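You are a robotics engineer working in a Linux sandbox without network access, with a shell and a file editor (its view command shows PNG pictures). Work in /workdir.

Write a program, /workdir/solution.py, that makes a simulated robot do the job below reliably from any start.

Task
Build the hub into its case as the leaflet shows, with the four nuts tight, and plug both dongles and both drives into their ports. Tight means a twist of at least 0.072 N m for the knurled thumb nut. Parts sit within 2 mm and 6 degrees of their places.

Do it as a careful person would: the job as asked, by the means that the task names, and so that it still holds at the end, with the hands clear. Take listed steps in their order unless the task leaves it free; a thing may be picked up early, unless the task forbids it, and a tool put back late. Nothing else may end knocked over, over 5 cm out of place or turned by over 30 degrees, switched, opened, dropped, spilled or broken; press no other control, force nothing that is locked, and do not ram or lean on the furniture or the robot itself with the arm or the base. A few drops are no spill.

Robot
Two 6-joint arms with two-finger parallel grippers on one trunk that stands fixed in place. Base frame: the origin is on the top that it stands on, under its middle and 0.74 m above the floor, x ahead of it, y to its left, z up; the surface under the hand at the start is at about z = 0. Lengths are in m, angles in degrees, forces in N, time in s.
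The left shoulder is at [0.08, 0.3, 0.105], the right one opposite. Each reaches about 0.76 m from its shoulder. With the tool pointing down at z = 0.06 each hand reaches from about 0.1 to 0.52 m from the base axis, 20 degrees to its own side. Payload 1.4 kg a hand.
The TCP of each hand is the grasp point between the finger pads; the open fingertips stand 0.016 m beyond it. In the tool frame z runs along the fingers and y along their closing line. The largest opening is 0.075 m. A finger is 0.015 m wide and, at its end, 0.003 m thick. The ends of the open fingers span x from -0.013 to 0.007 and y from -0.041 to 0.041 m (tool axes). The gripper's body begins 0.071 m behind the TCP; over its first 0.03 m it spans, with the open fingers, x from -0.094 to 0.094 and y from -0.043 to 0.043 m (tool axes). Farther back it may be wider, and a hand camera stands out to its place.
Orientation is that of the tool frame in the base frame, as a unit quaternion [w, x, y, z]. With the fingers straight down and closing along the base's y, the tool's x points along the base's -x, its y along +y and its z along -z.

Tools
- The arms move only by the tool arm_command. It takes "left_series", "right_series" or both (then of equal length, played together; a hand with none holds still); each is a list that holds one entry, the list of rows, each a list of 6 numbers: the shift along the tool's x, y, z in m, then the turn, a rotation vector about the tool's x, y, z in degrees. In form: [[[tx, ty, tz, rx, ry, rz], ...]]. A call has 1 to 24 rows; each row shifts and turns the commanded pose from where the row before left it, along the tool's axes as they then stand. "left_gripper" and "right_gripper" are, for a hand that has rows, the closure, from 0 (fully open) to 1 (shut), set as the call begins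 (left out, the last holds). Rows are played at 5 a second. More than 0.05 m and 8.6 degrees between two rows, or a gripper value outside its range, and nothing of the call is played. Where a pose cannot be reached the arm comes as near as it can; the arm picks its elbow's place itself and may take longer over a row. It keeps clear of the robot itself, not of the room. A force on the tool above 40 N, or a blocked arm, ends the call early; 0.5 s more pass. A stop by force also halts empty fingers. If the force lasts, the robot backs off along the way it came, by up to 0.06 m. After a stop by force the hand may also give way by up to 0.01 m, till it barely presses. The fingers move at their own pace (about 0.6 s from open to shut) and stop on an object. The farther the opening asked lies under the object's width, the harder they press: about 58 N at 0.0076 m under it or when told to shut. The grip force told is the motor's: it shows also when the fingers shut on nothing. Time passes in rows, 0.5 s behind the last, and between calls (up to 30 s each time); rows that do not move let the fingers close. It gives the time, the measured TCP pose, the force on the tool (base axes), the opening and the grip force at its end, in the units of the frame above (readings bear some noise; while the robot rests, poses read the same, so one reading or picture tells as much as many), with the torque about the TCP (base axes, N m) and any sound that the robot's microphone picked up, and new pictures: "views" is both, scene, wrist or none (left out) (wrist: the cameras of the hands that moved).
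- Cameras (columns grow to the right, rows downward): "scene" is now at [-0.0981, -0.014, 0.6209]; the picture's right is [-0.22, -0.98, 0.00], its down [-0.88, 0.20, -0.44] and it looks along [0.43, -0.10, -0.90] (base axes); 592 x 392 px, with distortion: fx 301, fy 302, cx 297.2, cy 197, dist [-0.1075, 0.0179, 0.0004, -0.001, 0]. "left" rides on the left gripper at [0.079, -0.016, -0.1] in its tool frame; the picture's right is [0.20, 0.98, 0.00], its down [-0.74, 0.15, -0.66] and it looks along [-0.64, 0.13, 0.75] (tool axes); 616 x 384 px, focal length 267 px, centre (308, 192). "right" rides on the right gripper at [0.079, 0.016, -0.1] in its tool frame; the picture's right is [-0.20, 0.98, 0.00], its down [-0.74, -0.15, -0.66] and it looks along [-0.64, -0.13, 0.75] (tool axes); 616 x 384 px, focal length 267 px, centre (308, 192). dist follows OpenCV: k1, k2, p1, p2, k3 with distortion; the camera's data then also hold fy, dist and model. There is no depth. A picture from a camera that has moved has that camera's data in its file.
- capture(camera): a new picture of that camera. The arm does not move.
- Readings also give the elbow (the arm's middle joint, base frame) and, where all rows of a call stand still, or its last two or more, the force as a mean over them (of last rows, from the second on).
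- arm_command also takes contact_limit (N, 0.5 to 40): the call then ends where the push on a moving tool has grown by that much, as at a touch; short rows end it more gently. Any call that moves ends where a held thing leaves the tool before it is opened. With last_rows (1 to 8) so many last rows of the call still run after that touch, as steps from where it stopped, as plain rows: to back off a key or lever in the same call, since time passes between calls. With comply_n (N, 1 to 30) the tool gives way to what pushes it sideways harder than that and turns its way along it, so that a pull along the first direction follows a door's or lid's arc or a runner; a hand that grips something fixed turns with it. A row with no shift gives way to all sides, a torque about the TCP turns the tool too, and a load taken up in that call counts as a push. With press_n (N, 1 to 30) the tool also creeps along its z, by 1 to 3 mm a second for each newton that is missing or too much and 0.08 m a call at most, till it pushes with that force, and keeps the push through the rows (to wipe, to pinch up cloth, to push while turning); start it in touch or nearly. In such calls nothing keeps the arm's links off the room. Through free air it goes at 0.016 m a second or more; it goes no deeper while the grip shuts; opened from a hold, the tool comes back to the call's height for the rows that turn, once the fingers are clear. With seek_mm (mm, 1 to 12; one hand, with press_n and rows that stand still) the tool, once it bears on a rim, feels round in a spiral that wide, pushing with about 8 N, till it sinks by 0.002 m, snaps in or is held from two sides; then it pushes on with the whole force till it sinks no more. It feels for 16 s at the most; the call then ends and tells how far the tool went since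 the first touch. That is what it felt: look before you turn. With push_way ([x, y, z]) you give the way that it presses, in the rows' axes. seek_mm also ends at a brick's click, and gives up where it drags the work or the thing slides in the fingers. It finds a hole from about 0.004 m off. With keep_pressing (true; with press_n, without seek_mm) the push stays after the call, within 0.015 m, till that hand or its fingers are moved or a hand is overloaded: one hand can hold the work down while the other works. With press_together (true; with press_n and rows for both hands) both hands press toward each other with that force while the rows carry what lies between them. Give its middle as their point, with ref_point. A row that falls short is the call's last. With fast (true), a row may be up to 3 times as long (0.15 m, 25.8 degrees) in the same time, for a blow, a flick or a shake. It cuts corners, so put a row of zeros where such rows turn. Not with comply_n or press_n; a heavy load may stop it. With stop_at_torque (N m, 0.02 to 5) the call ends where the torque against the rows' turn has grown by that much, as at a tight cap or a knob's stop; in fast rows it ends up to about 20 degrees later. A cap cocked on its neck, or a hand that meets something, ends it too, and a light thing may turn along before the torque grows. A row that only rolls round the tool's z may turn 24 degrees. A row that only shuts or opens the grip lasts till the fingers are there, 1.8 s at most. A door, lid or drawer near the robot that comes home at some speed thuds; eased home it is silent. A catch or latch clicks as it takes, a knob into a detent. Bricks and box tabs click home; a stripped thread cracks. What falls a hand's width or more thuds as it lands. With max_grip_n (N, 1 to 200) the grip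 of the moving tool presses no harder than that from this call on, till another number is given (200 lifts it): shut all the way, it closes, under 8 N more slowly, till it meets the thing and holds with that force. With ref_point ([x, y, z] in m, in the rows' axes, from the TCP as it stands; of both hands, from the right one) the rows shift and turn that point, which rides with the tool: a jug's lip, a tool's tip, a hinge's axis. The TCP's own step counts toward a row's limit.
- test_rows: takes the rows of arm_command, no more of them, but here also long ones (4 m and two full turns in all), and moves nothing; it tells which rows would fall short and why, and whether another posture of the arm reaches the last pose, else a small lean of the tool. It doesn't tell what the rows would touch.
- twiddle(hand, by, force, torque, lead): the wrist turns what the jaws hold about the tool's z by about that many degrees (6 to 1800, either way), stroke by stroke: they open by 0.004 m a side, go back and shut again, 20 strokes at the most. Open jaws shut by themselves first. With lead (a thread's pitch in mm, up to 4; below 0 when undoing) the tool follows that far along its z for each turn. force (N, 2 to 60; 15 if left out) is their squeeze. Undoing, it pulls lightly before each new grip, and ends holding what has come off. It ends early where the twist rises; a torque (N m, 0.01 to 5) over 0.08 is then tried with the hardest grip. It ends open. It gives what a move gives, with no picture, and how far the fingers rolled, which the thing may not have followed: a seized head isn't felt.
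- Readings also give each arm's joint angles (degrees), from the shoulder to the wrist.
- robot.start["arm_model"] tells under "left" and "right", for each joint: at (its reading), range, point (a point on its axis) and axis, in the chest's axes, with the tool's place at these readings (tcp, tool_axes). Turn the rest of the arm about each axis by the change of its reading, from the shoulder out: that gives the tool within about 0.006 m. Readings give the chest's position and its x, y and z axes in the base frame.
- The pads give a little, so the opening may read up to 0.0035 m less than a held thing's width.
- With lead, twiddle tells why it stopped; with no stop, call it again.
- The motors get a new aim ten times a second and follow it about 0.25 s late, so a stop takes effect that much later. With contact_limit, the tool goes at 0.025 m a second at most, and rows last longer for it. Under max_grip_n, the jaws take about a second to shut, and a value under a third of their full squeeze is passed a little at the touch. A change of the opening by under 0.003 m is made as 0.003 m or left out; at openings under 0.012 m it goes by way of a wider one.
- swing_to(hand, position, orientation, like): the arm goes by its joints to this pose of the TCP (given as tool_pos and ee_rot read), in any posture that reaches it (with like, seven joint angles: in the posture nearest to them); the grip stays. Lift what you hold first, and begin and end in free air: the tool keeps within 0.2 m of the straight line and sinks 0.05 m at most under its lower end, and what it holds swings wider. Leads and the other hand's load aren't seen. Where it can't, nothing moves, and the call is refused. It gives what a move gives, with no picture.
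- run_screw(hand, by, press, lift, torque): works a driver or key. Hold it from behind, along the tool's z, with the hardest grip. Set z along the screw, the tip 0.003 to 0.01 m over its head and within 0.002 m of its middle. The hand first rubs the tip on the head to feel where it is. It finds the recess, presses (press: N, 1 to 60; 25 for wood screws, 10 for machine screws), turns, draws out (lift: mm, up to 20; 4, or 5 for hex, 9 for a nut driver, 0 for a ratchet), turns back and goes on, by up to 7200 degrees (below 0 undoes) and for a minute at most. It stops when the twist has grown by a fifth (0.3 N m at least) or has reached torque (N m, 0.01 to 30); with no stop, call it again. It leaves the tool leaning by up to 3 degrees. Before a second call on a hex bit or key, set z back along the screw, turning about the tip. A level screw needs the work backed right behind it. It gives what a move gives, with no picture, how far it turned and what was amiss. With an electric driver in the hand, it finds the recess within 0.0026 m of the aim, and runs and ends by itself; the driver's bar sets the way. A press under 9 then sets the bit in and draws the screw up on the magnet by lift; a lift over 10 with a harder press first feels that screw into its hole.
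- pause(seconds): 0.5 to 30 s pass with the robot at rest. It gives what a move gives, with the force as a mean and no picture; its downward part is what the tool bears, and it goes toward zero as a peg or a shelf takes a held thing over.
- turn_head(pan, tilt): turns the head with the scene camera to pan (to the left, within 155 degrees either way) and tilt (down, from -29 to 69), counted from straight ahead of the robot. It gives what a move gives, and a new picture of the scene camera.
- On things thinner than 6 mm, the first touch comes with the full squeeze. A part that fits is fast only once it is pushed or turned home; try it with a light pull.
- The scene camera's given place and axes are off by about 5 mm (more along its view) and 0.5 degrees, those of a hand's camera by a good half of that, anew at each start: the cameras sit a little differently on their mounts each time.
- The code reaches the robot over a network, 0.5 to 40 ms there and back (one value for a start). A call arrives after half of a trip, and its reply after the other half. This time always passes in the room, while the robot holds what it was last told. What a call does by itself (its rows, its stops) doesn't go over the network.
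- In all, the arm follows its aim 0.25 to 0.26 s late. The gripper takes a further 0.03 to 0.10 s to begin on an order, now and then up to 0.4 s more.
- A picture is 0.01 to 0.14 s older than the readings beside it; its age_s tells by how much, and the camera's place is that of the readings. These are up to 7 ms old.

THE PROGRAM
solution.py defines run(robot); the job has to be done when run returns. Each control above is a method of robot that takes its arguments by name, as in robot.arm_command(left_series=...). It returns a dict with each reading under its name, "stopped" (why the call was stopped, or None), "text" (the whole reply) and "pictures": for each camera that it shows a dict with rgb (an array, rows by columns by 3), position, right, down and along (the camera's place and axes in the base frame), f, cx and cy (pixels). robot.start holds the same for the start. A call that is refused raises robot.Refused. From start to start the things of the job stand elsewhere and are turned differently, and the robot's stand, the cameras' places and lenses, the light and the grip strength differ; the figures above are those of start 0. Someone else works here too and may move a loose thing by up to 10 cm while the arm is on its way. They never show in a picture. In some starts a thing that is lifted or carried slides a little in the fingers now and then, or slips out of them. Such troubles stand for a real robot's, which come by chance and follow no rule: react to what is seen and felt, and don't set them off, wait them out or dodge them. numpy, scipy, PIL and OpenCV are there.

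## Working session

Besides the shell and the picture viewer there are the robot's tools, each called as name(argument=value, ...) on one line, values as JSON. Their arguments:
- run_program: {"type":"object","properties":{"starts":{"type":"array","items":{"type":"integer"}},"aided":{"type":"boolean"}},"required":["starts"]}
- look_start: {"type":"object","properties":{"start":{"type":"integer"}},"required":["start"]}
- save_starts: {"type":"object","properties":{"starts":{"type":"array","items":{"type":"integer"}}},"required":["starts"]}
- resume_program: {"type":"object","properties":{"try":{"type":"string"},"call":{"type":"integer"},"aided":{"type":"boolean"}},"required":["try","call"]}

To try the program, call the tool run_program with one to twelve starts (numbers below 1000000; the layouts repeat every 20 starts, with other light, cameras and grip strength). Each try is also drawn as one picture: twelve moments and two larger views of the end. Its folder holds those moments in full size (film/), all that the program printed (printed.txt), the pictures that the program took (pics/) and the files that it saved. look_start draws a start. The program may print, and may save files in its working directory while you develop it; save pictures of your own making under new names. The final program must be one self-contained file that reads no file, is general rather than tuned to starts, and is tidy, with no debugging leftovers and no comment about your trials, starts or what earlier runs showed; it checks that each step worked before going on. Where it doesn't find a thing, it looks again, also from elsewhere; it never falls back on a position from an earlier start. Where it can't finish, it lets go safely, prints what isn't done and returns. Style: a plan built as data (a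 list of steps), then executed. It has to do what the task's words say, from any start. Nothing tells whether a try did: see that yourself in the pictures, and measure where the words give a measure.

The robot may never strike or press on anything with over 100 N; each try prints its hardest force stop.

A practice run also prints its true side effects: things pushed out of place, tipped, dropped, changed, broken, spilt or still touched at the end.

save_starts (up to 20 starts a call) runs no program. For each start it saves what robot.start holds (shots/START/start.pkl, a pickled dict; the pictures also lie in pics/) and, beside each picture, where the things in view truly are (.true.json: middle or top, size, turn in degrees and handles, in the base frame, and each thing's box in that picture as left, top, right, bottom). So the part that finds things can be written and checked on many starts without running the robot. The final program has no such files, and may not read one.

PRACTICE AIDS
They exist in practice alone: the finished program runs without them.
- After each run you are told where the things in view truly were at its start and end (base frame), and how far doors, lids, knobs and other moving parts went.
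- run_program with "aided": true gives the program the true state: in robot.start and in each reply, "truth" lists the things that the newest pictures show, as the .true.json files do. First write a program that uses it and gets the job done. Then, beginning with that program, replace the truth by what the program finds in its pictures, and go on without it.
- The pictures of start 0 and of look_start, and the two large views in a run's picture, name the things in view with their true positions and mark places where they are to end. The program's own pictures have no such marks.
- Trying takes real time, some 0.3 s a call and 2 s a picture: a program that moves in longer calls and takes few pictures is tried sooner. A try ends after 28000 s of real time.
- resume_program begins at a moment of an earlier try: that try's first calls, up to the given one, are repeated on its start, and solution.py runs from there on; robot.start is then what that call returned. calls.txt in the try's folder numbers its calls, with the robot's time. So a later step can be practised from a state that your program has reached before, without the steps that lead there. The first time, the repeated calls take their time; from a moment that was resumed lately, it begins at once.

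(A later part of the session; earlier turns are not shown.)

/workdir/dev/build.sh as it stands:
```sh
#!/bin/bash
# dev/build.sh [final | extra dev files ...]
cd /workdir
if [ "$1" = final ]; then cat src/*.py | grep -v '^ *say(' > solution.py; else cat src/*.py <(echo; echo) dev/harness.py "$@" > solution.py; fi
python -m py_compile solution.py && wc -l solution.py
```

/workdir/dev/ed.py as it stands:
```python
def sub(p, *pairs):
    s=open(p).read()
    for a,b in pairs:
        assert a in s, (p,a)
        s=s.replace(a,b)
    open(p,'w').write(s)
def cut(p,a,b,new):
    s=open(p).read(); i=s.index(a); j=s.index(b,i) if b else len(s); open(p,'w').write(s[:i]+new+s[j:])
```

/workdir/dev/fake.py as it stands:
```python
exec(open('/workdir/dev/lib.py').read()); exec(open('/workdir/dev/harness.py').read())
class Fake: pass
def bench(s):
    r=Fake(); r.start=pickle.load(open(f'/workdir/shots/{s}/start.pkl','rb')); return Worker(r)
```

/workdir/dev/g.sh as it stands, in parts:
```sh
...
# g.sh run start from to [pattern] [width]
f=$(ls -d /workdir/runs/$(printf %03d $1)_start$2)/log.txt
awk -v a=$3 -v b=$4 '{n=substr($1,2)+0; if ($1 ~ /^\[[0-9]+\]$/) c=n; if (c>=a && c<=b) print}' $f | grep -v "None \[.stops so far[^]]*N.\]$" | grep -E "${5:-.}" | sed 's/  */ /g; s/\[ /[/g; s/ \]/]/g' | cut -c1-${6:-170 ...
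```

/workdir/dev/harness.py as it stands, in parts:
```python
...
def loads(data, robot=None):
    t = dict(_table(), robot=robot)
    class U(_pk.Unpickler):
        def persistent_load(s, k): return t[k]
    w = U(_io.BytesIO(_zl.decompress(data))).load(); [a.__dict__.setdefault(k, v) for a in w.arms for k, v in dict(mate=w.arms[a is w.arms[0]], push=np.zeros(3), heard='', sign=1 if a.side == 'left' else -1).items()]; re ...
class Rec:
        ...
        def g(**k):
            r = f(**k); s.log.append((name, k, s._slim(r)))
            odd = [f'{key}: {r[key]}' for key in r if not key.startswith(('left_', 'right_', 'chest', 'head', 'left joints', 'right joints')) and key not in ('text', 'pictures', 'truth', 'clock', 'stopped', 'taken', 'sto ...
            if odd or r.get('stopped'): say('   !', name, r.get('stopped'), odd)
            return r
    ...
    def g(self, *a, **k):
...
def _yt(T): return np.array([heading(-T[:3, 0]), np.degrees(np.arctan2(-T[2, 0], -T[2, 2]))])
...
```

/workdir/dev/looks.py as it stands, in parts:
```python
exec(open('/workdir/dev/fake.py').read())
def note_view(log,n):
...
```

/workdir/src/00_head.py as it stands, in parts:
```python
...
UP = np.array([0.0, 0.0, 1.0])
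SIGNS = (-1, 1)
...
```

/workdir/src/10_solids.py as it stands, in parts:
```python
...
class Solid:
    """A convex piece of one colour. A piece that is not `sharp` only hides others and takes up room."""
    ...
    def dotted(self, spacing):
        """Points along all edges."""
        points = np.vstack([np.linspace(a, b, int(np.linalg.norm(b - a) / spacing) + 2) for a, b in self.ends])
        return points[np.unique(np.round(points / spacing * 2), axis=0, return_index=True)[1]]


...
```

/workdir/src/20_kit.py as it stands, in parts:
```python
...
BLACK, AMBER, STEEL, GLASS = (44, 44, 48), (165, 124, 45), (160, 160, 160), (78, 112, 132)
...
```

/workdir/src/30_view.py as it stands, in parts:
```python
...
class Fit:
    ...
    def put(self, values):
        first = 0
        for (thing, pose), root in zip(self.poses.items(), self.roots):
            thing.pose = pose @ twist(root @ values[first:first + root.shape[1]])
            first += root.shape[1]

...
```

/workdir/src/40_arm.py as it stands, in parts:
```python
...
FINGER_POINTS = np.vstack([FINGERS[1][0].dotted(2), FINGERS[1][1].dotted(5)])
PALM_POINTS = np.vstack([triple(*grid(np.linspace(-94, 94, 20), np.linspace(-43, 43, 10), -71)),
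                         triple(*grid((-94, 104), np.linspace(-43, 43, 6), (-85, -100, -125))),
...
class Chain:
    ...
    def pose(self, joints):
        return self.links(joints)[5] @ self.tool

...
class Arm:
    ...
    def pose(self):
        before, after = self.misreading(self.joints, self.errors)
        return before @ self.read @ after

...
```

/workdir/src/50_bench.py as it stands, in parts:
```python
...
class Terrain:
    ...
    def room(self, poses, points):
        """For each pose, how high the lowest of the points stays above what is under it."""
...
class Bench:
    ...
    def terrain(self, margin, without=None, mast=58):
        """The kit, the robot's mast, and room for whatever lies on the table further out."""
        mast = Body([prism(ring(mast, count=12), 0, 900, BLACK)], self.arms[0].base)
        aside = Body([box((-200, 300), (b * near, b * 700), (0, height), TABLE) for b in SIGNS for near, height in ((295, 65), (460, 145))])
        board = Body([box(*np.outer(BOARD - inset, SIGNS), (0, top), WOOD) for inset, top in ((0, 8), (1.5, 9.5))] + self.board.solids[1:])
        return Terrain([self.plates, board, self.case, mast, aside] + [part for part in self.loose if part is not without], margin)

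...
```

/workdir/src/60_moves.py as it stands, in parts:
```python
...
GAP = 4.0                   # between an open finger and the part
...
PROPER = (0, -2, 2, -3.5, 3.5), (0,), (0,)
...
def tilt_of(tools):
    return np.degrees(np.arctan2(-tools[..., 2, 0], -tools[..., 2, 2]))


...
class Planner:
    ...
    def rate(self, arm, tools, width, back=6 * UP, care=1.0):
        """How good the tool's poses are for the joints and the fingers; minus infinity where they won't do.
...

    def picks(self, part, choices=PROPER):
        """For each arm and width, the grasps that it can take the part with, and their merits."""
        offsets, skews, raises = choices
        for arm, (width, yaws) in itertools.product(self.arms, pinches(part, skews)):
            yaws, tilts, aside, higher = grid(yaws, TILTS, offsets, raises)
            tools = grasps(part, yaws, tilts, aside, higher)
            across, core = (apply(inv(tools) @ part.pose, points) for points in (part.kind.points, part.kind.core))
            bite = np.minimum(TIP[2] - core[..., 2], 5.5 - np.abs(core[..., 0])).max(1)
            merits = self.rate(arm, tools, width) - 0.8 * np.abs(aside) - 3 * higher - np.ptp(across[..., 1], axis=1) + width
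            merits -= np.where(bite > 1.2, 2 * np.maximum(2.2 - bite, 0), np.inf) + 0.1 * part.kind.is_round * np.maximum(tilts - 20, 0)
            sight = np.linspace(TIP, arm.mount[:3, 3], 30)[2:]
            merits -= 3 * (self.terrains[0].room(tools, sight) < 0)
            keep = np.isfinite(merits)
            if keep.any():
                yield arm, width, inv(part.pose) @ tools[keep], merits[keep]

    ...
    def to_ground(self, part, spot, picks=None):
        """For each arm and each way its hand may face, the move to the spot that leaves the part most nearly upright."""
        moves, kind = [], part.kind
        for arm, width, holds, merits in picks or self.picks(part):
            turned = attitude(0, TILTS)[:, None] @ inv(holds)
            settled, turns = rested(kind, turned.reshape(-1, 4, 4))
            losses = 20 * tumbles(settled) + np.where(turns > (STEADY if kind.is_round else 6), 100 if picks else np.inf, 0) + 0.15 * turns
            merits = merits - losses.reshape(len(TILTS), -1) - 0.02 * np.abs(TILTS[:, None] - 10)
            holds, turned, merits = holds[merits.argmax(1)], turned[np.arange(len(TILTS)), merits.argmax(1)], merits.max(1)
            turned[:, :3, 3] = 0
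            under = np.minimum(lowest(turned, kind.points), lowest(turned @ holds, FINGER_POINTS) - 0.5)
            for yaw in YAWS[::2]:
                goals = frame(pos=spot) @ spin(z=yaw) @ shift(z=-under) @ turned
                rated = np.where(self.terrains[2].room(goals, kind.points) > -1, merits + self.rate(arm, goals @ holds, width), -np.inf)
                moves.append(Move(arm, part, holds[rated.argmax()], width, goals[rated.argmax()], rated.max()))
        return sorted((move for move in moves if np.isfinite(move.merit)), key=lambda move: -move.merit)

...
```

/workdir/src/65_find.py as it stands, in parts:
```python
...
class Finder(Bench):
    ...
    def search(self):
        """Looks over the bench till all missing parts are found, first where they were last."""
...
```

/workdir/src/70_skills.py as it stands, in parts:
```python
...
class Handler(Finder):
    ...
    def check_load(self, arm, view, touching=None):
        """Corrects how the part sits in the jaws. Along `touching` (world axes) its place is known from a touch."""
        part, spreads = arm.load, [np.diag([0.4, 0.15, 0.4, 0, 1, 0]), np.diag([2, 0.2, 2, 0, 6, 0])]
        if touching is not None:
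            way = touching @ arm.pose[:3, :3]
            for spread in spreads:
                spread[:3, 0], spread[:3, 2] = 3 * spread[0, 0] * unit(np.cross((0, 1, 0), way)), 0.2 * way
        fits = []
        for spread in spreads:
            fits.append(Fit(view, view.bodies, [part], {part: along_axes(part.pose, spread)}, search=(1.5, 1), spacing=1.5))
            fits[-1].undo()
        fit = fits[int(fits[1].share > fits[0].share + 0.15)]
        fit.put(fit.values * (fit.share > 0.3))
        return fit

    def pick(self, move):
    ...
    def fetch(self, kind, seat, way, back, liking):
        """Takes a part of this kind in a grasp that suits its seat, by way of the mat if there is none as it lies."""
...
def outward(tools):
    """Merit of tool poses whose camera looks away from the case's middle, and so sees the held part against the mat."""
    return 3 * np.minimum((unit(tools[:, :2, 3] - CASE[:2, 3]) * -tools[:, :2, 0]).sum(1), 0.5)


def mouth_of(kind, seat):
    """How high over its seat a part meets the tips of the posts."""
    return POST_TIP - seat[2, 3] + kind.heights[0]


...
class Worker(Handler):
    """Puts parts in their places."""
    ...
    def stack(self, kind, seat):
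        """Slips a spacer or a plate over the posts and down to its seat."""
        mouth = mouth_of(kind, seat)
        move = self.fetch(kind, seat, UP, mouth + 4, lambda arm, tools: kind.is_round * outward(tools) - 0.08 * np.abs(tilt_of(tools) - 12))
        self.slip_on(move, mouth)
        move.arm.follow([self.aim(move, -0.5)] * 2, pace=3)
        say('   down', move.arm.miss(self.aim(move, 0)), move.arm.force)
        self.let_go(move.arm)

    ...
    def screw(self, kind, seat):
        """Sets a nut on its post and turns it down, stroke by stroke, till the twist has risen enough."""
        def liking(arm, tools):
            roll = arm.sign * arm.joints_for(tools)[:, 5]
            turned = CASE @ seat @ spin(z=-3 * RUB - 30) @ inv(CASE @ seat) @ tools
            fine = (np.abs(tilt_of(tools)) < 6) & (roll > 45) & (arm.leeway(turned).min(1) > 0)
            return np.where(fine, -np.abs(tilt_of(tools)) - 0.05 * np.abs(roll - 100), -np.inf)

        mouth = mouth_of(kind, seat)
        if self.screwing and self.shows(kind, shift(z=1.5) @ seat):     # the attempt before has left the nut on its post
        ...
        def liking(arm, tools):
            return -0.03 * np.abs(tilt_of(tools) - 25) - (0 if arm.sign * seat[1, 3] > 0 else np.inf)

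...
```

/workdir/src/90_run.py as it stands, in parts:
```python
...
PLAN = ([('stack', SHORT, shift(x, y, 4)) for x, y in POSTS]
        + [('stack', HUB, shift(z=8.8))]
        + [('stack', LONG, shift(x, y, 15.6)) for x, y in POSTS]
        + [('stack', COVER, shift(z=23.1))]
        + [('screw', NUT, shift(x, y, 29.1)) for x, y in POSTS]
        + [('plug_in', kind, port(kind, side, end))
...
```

```bash
cd /workdir; cat > /tmp/e.py <<'EOF'
exec(open('/workdir/dev/ed.py').read())
sub('src/40_arm.py',
("""PALM_POINTS = np.vstack(""","""# The most room that the upper part of a finger may take, whose far side the hand's camera does not see.
BULK_POINTS = Solid([(x, y, z) for z, far, thick in ((-10, -28, 11), (-49, -63, 28)) for x in (far, 8) for y in (0, thick)], BLACK).dotted(4)
PALM_POINTS = np.vstack("""))
sub('src/60_moves.py',
("""    def picks(self, part, choices=PROPER):
""","""    def crowding(self, tools, width):
        \"\"\"The loss of merit where the upper parts of the open fingers might brush against something.\"\"\"
        points = np.vstack([(BULK_POINTS + (0, width / 2 + GAP, 0)) * (1, side, 1) for side in SIGNS])
        return sum(loss * (terrain.room(tools, points) < 0) for terrain, loss in zip(self.terrains[1:], (8, 2)))

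    def picks(self, part, choices=PROPER):
"""),
("""            merits -= 3 * (self.terrains[0].room(tools, sight) < 0)
""","""            merits -= 3 * (self.terrains[0].room(tools, sight) < 0) + self.crowding(tools, width)
"""),
("""                rated = np.where(self.terrains[2].room(goals, kind.points) > -1, merits + self.rate(arm, goals @ holds, width), -np.inf)
""","""                rated = merits + self.rate(arm, goals @ holds, width) - self.crowding(goals @ holds, width)
                rated[self.terrains[2].room(goals, kind.points) <= -1] = -np.inf
"""))
sub('src/70_skills.py',
("""        fit.put(fit.values * (fit.share > 0.3))
        return fit
""","""        # The larger a correction, the more of the part's outline has to bear it out.
        fit.put(fit.values * (fit.share > 0.3 and fit.good.sum() > 3 * np.linalg.norm(fit.roots[0][:3] @ fit.values)))
        return fit
"""),
("""        mouth = mouth_of(kind, seat)
        move = self.fetch(kind, seat, UP, mouth + 4, lambda arm, tools: kind.is_round * outward(tools) - 0.08 * np.abs(tilt_of(tools) - 12))
""","""        def liking(arm, tools):
            hidden = kind.is_round & (np.abs(tilt_of(tools) - 7) > 19)      # the fingers leave too little of it in view
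            return np.where(hidden, -np.inf, kind.is_round * outward(tools) - 0.08 * np.abs(tilt_of(tools) - 12))

        mouth = mouth_of(kind, seat)
        move = self.fetch(kind, seat, UP, mouth + 4, liking)
"""))
EOF
python3 /tmp/e.py; cat dev/lib.py | head -30; cat dev/plans.py | head -40
```

```text
import glob, pickle, sys, json, time
sys.path.insert(0,'/workdir/dev')
for _f in sorted(glob.glob('/workdir/src/*.py')): exec(compile(open(_f).read(), _f, 'exec'))
from sheet import sheet
np.set_printoptions(precision=2, suppress=True, linewidth=200)
def overlay(view,bodies,wanted=None,scale=3,crop=None,gap=0.4):
    im=cv2.resize(np.clip(view.rgb,0,255).astype(np.uint8),None,fx=scale,fy=scale,interpolation=cv2.INTER_CUBIC)
    if bodies:
        line=view.outline(bodies,bodies if wanted is None else wanted,spacing=2.0,gap=gap)
        sp,n,_=view.place(bodies,line)
        for p in sp:
            x,y=np.round((p+0.5)*scale-0.5).astype(int); im[y:y+1+(scale>2),x:x+1+(scale>2)]=(255,0,255)
    if crop is not None: im=im[max(0,int(crop[1]*scale)):max(1,int(crop[3]*scale)),max(0,int(crop[0]*scale)):max(1,int(crop[2]*scale))]
    return im if im.size else np.zeros((4,4,3),np.uint8)
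def zoom(view,point,half,scale,bodies=None,**k):
    c=np.round(view.pixels(apply(inv(view.pose),point))).astype(int)
    hx,hy=(half,half) if np.isscalar(half) else half
    return overlay(view,bodies,scale=scale,crop=(c[0]-hx,c[1]-hy,c[0]+hx,c[1]+hy),**k)
def rundir(run,start=None):
    if isinstance(run,str): return run if run.startswith('/') else '/workdir/runs/'+run
    return sorted(glob.glob(f'/workdir/runs/{run:03d}_start{"*" if start is None else start}'))[0]
def load(run,start=None):
    d=rundir(run,start)
    log,notes=pickle.load(open(d+'/rec.pkl','rb'))
    files={c:sorted(glob.glob(f'{d}/pics/*_{c}.png'),key=lambda f:int(f.split('/')[-1].split('_')[0])) for c in ('left','right','scene')}
    for c in files:
        have=[e[2]['pictures'][c] for e in log if c in e[2]['pictures']]
        for p,f in zip(have[::-1],files[c][::-1]): p['file']=f
    return log,notes
def pic(p): return dict(p,rgb=cv2.imread(p['file'])[:,:,::-1].copy())
"""plans.py : the first move for each awkward loose part of each layout"""
exec(open('/workdir/dev/lay.py').read().rsplit("\nif __"+"name__",1)[0])
import time
S=states()
for k in [int(a) for a in sys.argv[1:]] or sorted(S):
    f,w=S[k]
    for p in list(w.loose):
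        if p.kind is LONG:
            t=time.time(); seat=PLAN[5][2]; seating=CASE@seat,(mouth_of(LONG,seat)+4)*UP,lambda arm, tools: outward(tools) - 0.08 * np.abs(tilt_of(tools) - 12)
            P=Planner(w,p); m=P.to_seat(p,*seating); how='direct'
            if not m: m=P.stopover(p,w.free_spots(p),*seating); how='stopover'
            if not m:
                try: m=w.lay_aside(p,list(P.picks(p,CRAMPED))); how='dislodge'
                except Trouble: how='NONE'
            if m:
                T=p.pose@m.grasp
                if how!='direct' or m.merit<-7: print(k,p.pose[:3,3],how,m.arm.side,'yaw %.0f tilt %.0f tip z %.1f'%(heading(-T[:3,0]),tilt_of(T),apply(T,TIP)[2]),'part in tool',inv(m.grasp)[:3,3],'merit %.1f'%m.merit,'%.1fs'%(time.time()-t))
            else: print(k,p.pose[:3,3],how)
```

```bash
cd /workdir; cat > dev/replan.py <<'EOF'
exec(open('/workdir/dev/fake.py').read())
import re
class Got(Exception): pass
def pick(self, move): raise Got(move)
Worker.pick = pick
for d in sys.argv[2:]:
    d='/workdir/runs/'+d; text=open(d+'/log.txt').read()
    for i in map(int,sys.argv[1].split(',')):
        f=glob.glob(f'{d}/state_{i}_*.bin')
        m=re.search(rf'STEP {i} .*\n(?:.*\n)*?.*pick (.*)',text)
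        if not f or not m: continue
        w=loads(open(f[0],'rb').read()); w.failed=[]; w.screwing=None; t=time.time()
        try: getattr(w,PLAN[i][0])(*PLAN[i][1:])
        except Got as g: mv=g.args[0]
        except Exception as e: print(d[-8:],i,'ERR',repr(e)[:60]); continue
        old=re.sub(r'\s+',' ',re.sub(r'\[\s+','[',m[1])); a=[np.array(x.split(),float) for x in re.findall(r'\[(.*?)\]',old)]
        new=[mv.part.pose[:3,3],_yt(mv.part.pose@mv.grasp),mv.goal[:3,3],_yt(mv.goal@mv.grasp)]
        same=all(np.abs((x-y+180)%360-180).max()<1 for x,y in zip(a,new))
        if not same: print(d[-8:],i,mv.part.kind.name[:5],' '.join(str(np.round(x).astype(int)) for x in a),old.split()[-1],'=>',mv.arm.side[0],' '.join(str(np.round(x).astype(int)) for x in new),round(mv.merit,1),flush=True)
        else: print('same',flush=True)
EOF
ls -d runs/045* | tr '\n' ' '; (OMP_NUM_THREADS=1 timeout 200 python3 dev/replan.py 0,4,8,9,10,13,14,15,16,17 045_start212 045_start213 045_start215 045_start217 045_start219 > /tmp/a.txt 2>&1 &  OMP_NUM_THREADS=1 timeout 200 python3 dev/replan.py 5,6,7,8,10,11,12,13 053_start237 053_start253 052_start236 052_start240 052_start242 052_start243 052_start248 052_start238 > /tmp/b.txt 2>&1; wait); cat /tmp/a.txt /tmp/b.txt | grep -c same;  cat /tmp/a.txt /tmp/b.txt | grep -v same | sed 's/  */ /g; s/\[ /[/g' | cut -c1-150
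```

```text
runs/045_start212 runs/045_start213 runs/045_start214 runs/045_start215 runs/045_start216 runs/045_start217 runs/045_start218 runs/045_start219 runs/045_start220 runs/045_start221 runs/045_start222 runs/045_start223 85
start212 10 nut [-40 82 15] [-45 0] [-33 -23 61] [45 0] -2.98 => l [-40 82 15] [-30 0] [-33 -23 61] [45 0] -3.0
start213 8 long [-206 -153 6] [30 -38] [13 23 47] [150 -38] -8.44 => r [-206 -153 6] [30 -30] [-125 75 16] [150 -30] -3.7
start217 8 long [-123 199 16] [-30 -30] [13 23 47] [180 -30] -8.73 => l [-123 199 16] [-30 -30] [-125 -50 16] [-120 -30] -3.3
start217 10 nut [9 72 15] [-45 0] [-33 -23 61] [45 0] -3.41 => l [9 72 15] [-30 0] [-33 -23 61] [45 0] -3.4
start219 10 nut [-35 80 15] [-30 0] [-33 -23 61] [60 0] -4.23 => l [-35 80 15] [-15 0] [-33 -23 61] [60 0] -4.2
start237 10 nut [8 72 15] [-45 0] [-33 -23 61] [45 0] -3.28 => l [8 72 15] [-30 0] [-33 -23 61] [45 0] -3.3
start253 8 long [-206 -153 6] [30 -30] [13 23 47] [-90 -30] -9.17 => r [-206 -153 6] [30 -30] [-125 75 16] [150 -30] -3.6
start240 7 long [-226 -62 6] [-165 38] [13 -23 47] [0 38] -7.07 => r [-226 -62 6] [0 -38] [-125 -50 16] [-30 -38] -4.1
start240 11 nut [49 -15 15] [-45 0] [-33 23 61] [60 0] -4.13 => l [49 -15 15] [-30 0] [-33 23 61] [60 0] -4.1
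start242 6 long [-70 15 16] [45 15] [-33 23 47] [135 15] -2.68 => r [-70 15 16] [30 15] [-33 23 47] [135 15] -2.7
start243 10 nut [44 28 15] [-30 0] [-33 -23 61] [150 0] -5.58 => r [44 28 15] [-15 0] [-33 -23 61] [150 0] -5.6
start238 12 nut [1 55 15] [135 0] [13 -23 61] [150 0] -8.85 => r [-1 -53 15] [-75 0] [13 -23 61] [150 0] -9.8
start238 13 nut [-1 -53 15] [-150 0] [13 23 61] [60 0] -12.01 => r [-1 -53 15] [-75 5] [13 23 61] [150 5] -16.3
```

```bash
cd /workdir; cat > /tmp/e.py <<'EOF'
exec(open('/workdir/dev/ed.py').read())
sub('src/60_moves.py',
("""zip(self.terrains[1:], (8, 2)))""","""zip(self.terrains[1:] + [self.guard], (8, 2, 0.5)))"""))
EOF
python3 /tmp/e.py; sed -n 75,204p src/50_bench.py; OMP_NUM_THREADS=1 timeout 100 python3 dev/replan.py 10,14,15,16,17 045_start217 045_start219 | sed 's/  */ /g; s/\[ /[/g' | cut -c1-150
```

```text
        aside = Body([box((-200, 300), (b * near, b * 700), (0, height), TABLE) for b in SIGNS for near, height in ((295, 65), (460, 145))])
        board = Body([box(*np.outer(BOARD - inset, SIGNS), (0, top), WOOD) for inset, top in ((0, 8), (1.5, 9.5))] + self.board.solids[1:])
        return Terrain([self.plates, board, self.case, mast, aside] + [part for part in self.loose if part is not without], margin)

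    def guard(self, margin):
        """The room about the case that the gripper's body keeps out of."""
        return Terrain([Body(self.case.solids, shift(z=8) @ self.case.pose)], margin)

    def look(self, arm, strained=False):
        """Takes a picture with the hand's camera, and corrects by it where the case is and, unless it is strained, the arm."""
        view = arm.capture()
        view.bodies = self.bodies(arm)
        marks = [self.board, self.case] + [part for part in self.loose if part.kind not in (NUT, LONG, HUB)]
        usual, tries = arm.doubt, []
        for slid in (1.5 * strained, 6, 25):    # how far the board may have slid
            arm.doubt = usual.copy()
            arm.unsettle(slid, strained)
            spread = arm.camera_spread()[0]
            sharp = np.linalg.norm(spread.T * (1, 1, 1, 3, 3, 3)) < 2.5
            self.case.pose = CASE
            fit = Fit(view, view.bodies, marks, {view: spread, self.case: (0.4, 0.4, 0, 0, 0, 0.7)}, search=() if sharp else (4, 2, 1))
            fit.undo()
            tries.append((fit.share - 0.08 * len(tries), fit, arm.doubt))
            if fit.share > 0.62 or len(fit.good) < 250:
                break
        _, fit, arm.doubt = max(tries, key=lambda each: each[0])
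        view.placed = fit.share > 0.4
        fit.put(fit.values * view.placed)
        if view.placed and not strained:
            arm.learn(fit)
        else:
            arm.doubt = usual
        return view

    def travel(self, arm, goal, width=None):
        """Takes the hand up, over all that is in its way, and down to the goal. The other hand makes way."""
        if not arm.mate.parked:
            self.park(arm.mate)
        arm.parked, self.attempted = False, goal
        self.fly(arm, goal, width)

    def park(self, arm):
        self.fly(arm, frame(pos=arm.foot * (1, 1, 0)) @ spin(z=40 * arm.sign) @ shift(250, 0, 190) @ attitude(0, 25))
        arm.parked = True

    def route(self, arm, goal, points):
        """Poses that lead over all that is in the way; if the mast is, they swing out from it."""
        terrain, guard = self.terrain(8, mast=46), self.guard(17)
        count = int(max(np.linalg.norm(arm.miss(goal)) / 20, np.abs(arm.joints_for(goal) - arm.joints).max() / 6)) + 2
        for detour in (0, 3, 6):
            swing = np.pad(np.full(count, 20.0 * detour), detour, 'linear_ramp')
            poses = shift(x=swing) @ arm.between(goal, np.pad(np.linspace(0, 1, count), detour, 'edge'))
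            outward = 2 * np.maximum(6 - arm.leeway(poses[1:-1])[:, 6:7], 0) * unit((poses[1:-1, :3, 3] - arm.foot) * (1, 1, 0))
            poses[1:-1, :3, 3] += outward
            for _ in range(2):
                heights = apply(poses, TIP)[:, 2]
                lacking = np.maximum(0, np.maximum(HEADROOM - terrain.room(poses, points), -guard.room(poses, PALM_POINTS)))
                lacking[[0, -1]] *= lacking[[0, -1]] < 250
                wanted = heights + lacking
                wanted = np.max([wanted, np.r_[wanted[1:], 0], np.r_[0, wanted[:-1]]], 0)
                wanted = np.minimum(np.maximum.accumulate(wanted), np.maximum.accumulate(wanted[::-1])[::-1])
                if wanted.max() > 250:
                    break
                poses = arm.eased(shift(z=wanted - heights) @ poses)
            else:
                return [poses[0], *poses, poses[-1], goal]
        raise Trouble('there is no way for the hand')

    def fly(self, arm, goal, width=None):
        """Goes to the goal by its route. The jaws take the new width only once they are clear of everything."""
        changes = width is not None and abs(width - arm.width) > 1
        widths = np.linspace(arm.width, width, 3) if changes else [arm.width]
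        points = np.vstack([hand_points(each) for each in widths])
        if arm.load:
            points = np.vstack([points, apply(arm.load.pose, arm.load.kind.points)])
        poses = np.array(self.route(arm, goal, points))
        try:
            if changes:
                arm.follow(poses[:1])
            arm.follow(poses[int(changes):], width=width)
        except Trouble:
            if not arm.has_lost_load:
                arm.follow(poses[np.linalg.norm(arm.miss(poses), axis=1).argmin()::-1][1:5])
            raise
        off = twist_of(inv(arm.read) @ arm.command)
        if np.linalg.norm(off[:3]) > 5 or np.linalg.norm(off[3:]) > 1.2:
            arm.restart()

    def viewpoints(self, arm, spots, lowest):
        """Poses over the bench that the arm can take, how well each shows each of the spots, and from what direction."""
        low, high = np.maximum(spots[:, :2].min(0) - 120, (-230, -300)), np.minimum(spots[:, :2].max(0) + 120, (170, 300))
        x, y, z, yaw, tilt, roll = self.dice.uniform((*low, lowest, -180, -40, -20), (*high, 135, 180, 30, 20), (4000, 6)).T
        poses = shift(x, y, z) @ attitude(yaw, tilt) @ spin(x=roll) @ frame(pos=-TIP)
        poses = poses[arm.leeway(poses).min(1) > 6]
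        poses = poses[self.terrain(25).room(poses, hand_points(0)[::5]) > 25]
        cameras = poses @ arm.mount
        seen, lines = apply(inv(cameras), spots), unit(cameras[:, None, :3, 3] - spots)
        across, down = np.moveaxis(seen[..., :2] / np.maximum(seen[..., 2:], 1), -1, 0)
        free = (np.abs(across) < 1.05) & (np.abs(down) < 0.65) & (np.abs(across) > 0.8 * down + 0.25)
        nearness = np.interp(np.linalg.norm(seen, axis=-1), (110, 240, 380), (1.4, 0.7, 0))
        return poses, free * np.clip((lines[..., 2] - 0.45) / 0.3, 0, 1) * nearness, lines

    def tour(self, spots, interest, count, lowest=35):
        """Views from one place after another, each of which shows much of the spots, and from a new side."""
        options = {arm: self.viewpoints(arm, spots, lowest) for arm in self.arms}
        for _ in range(count):
            gains = {arm: worth @ interest * (0.6 if arm.parked else 1) for arm, (_, worth, _) in options.items()}
            arm = max(gains, key=lambda arm: gains[arm].max(initial=-1))
            pose, shown, line = (field[gains[arm].argmax()].copy() for field in options[arm])
            for _, worth, lines in options.values():
                worth *= 1 - np.minimum(shown / 0.6, 1) * (0.75 + 0.24 * np.exp(4 * ((lines * line).sum(-1) - 1)))
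            with contextlib.suppress(Trouble):
                self.travel(arm, pose, width=0)
                yield self.look(arm)

    def get_bearings(self, arm):
        """Learns the arm's errors from the board's middle, seen from several sides."""
        arm.find_mount()
        poses, worth, _ = self.viewpoints(arm, triple(*grid(np.linspace(-60, 60, 4), np.linspace(-140, 140, 7), 20)), 105)
        worth, joints, placed = worth.mean(1), arm.joints_for(poses), 0
        for _ in range(7):
            best = worth.argmax()
            self.travel(arm, poses[best], width=0)
            placed += self.look(arm).placed
            if placed == 4:
                return
            worth *= np.clip(np.linalg.norm((joints - joints[best]) / (40, 60, 60, 40, 40, 120), axis=1), 0, 1)
        raise Trouble(f'the {arm.side} hand does not find the board')


start217 10 nut [9 72 15] [-45 0] [-33 -23 61] [45 0] -3.41 => l [9 72 15] [-15 0] [-33 -23 61] [45 0] -3.5
same
same
same
same
start219 10 nut [-35 80 15] [-30 0] [-33 -23 61] [60 0] -4.23 => l [-35 80 15] [0 0] [-33 -23 61] [60 0] -4.3
same
same
same
same
```

```bash
cd /workdir; dev/build.sh final; rm -rf old/src_054; cp -r src old/src_054; cp solution.py old/final_054.py; awk 'length>140' solution.py | wc -l; grep -nE "say\(|open\(|pickle|truth|print" solution.py; python3 - <<'EOF'
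import ast,collections
src=open('/workdir/solution.py').read(); t=ast.parse(src)
uses=collections.Counter()
for n in ast.walk(t):
    if isinstance(n,ast.Name) and isinstance(n.ctx,ast.Load): uses[n.id]+=1
    if isinstance(n,ast.Attribute) and isinstance(n.ctx,ast.Load): uses[n.attr]+=1
    if isinstance(n,ast.Constant) and isinstance(n.value,str): uses[n.value]+=1
for n in ast.walk(t):
    if isinstance(n,(ast.FunctionDef,ast.ClassDef)) and not uses[n.name] and not n.name.startswith('__'): print('unused def',n.name)
    if isinstance(n,ast.Name) and isinstance(n.ctx,ast.Store) and not uses[n.id] and n.id!='_': print('unused name',n.id)
    if isinstance(n,ast.Attribute) and isinstance(n.ctx,ast.Store) and not uses[n.attr]: print('unused attr',n.attr)
EOF
```

```text
1885 solution.py
4
1852:                print(f'While clearing the hands: {trouble}.')
1882:        print(f'Stopped: {trouble}.')
1883:        print('Not done:', ', '.join(f'{skill} {kind.name}' for skill, kind, _ in left))
unused def run
```

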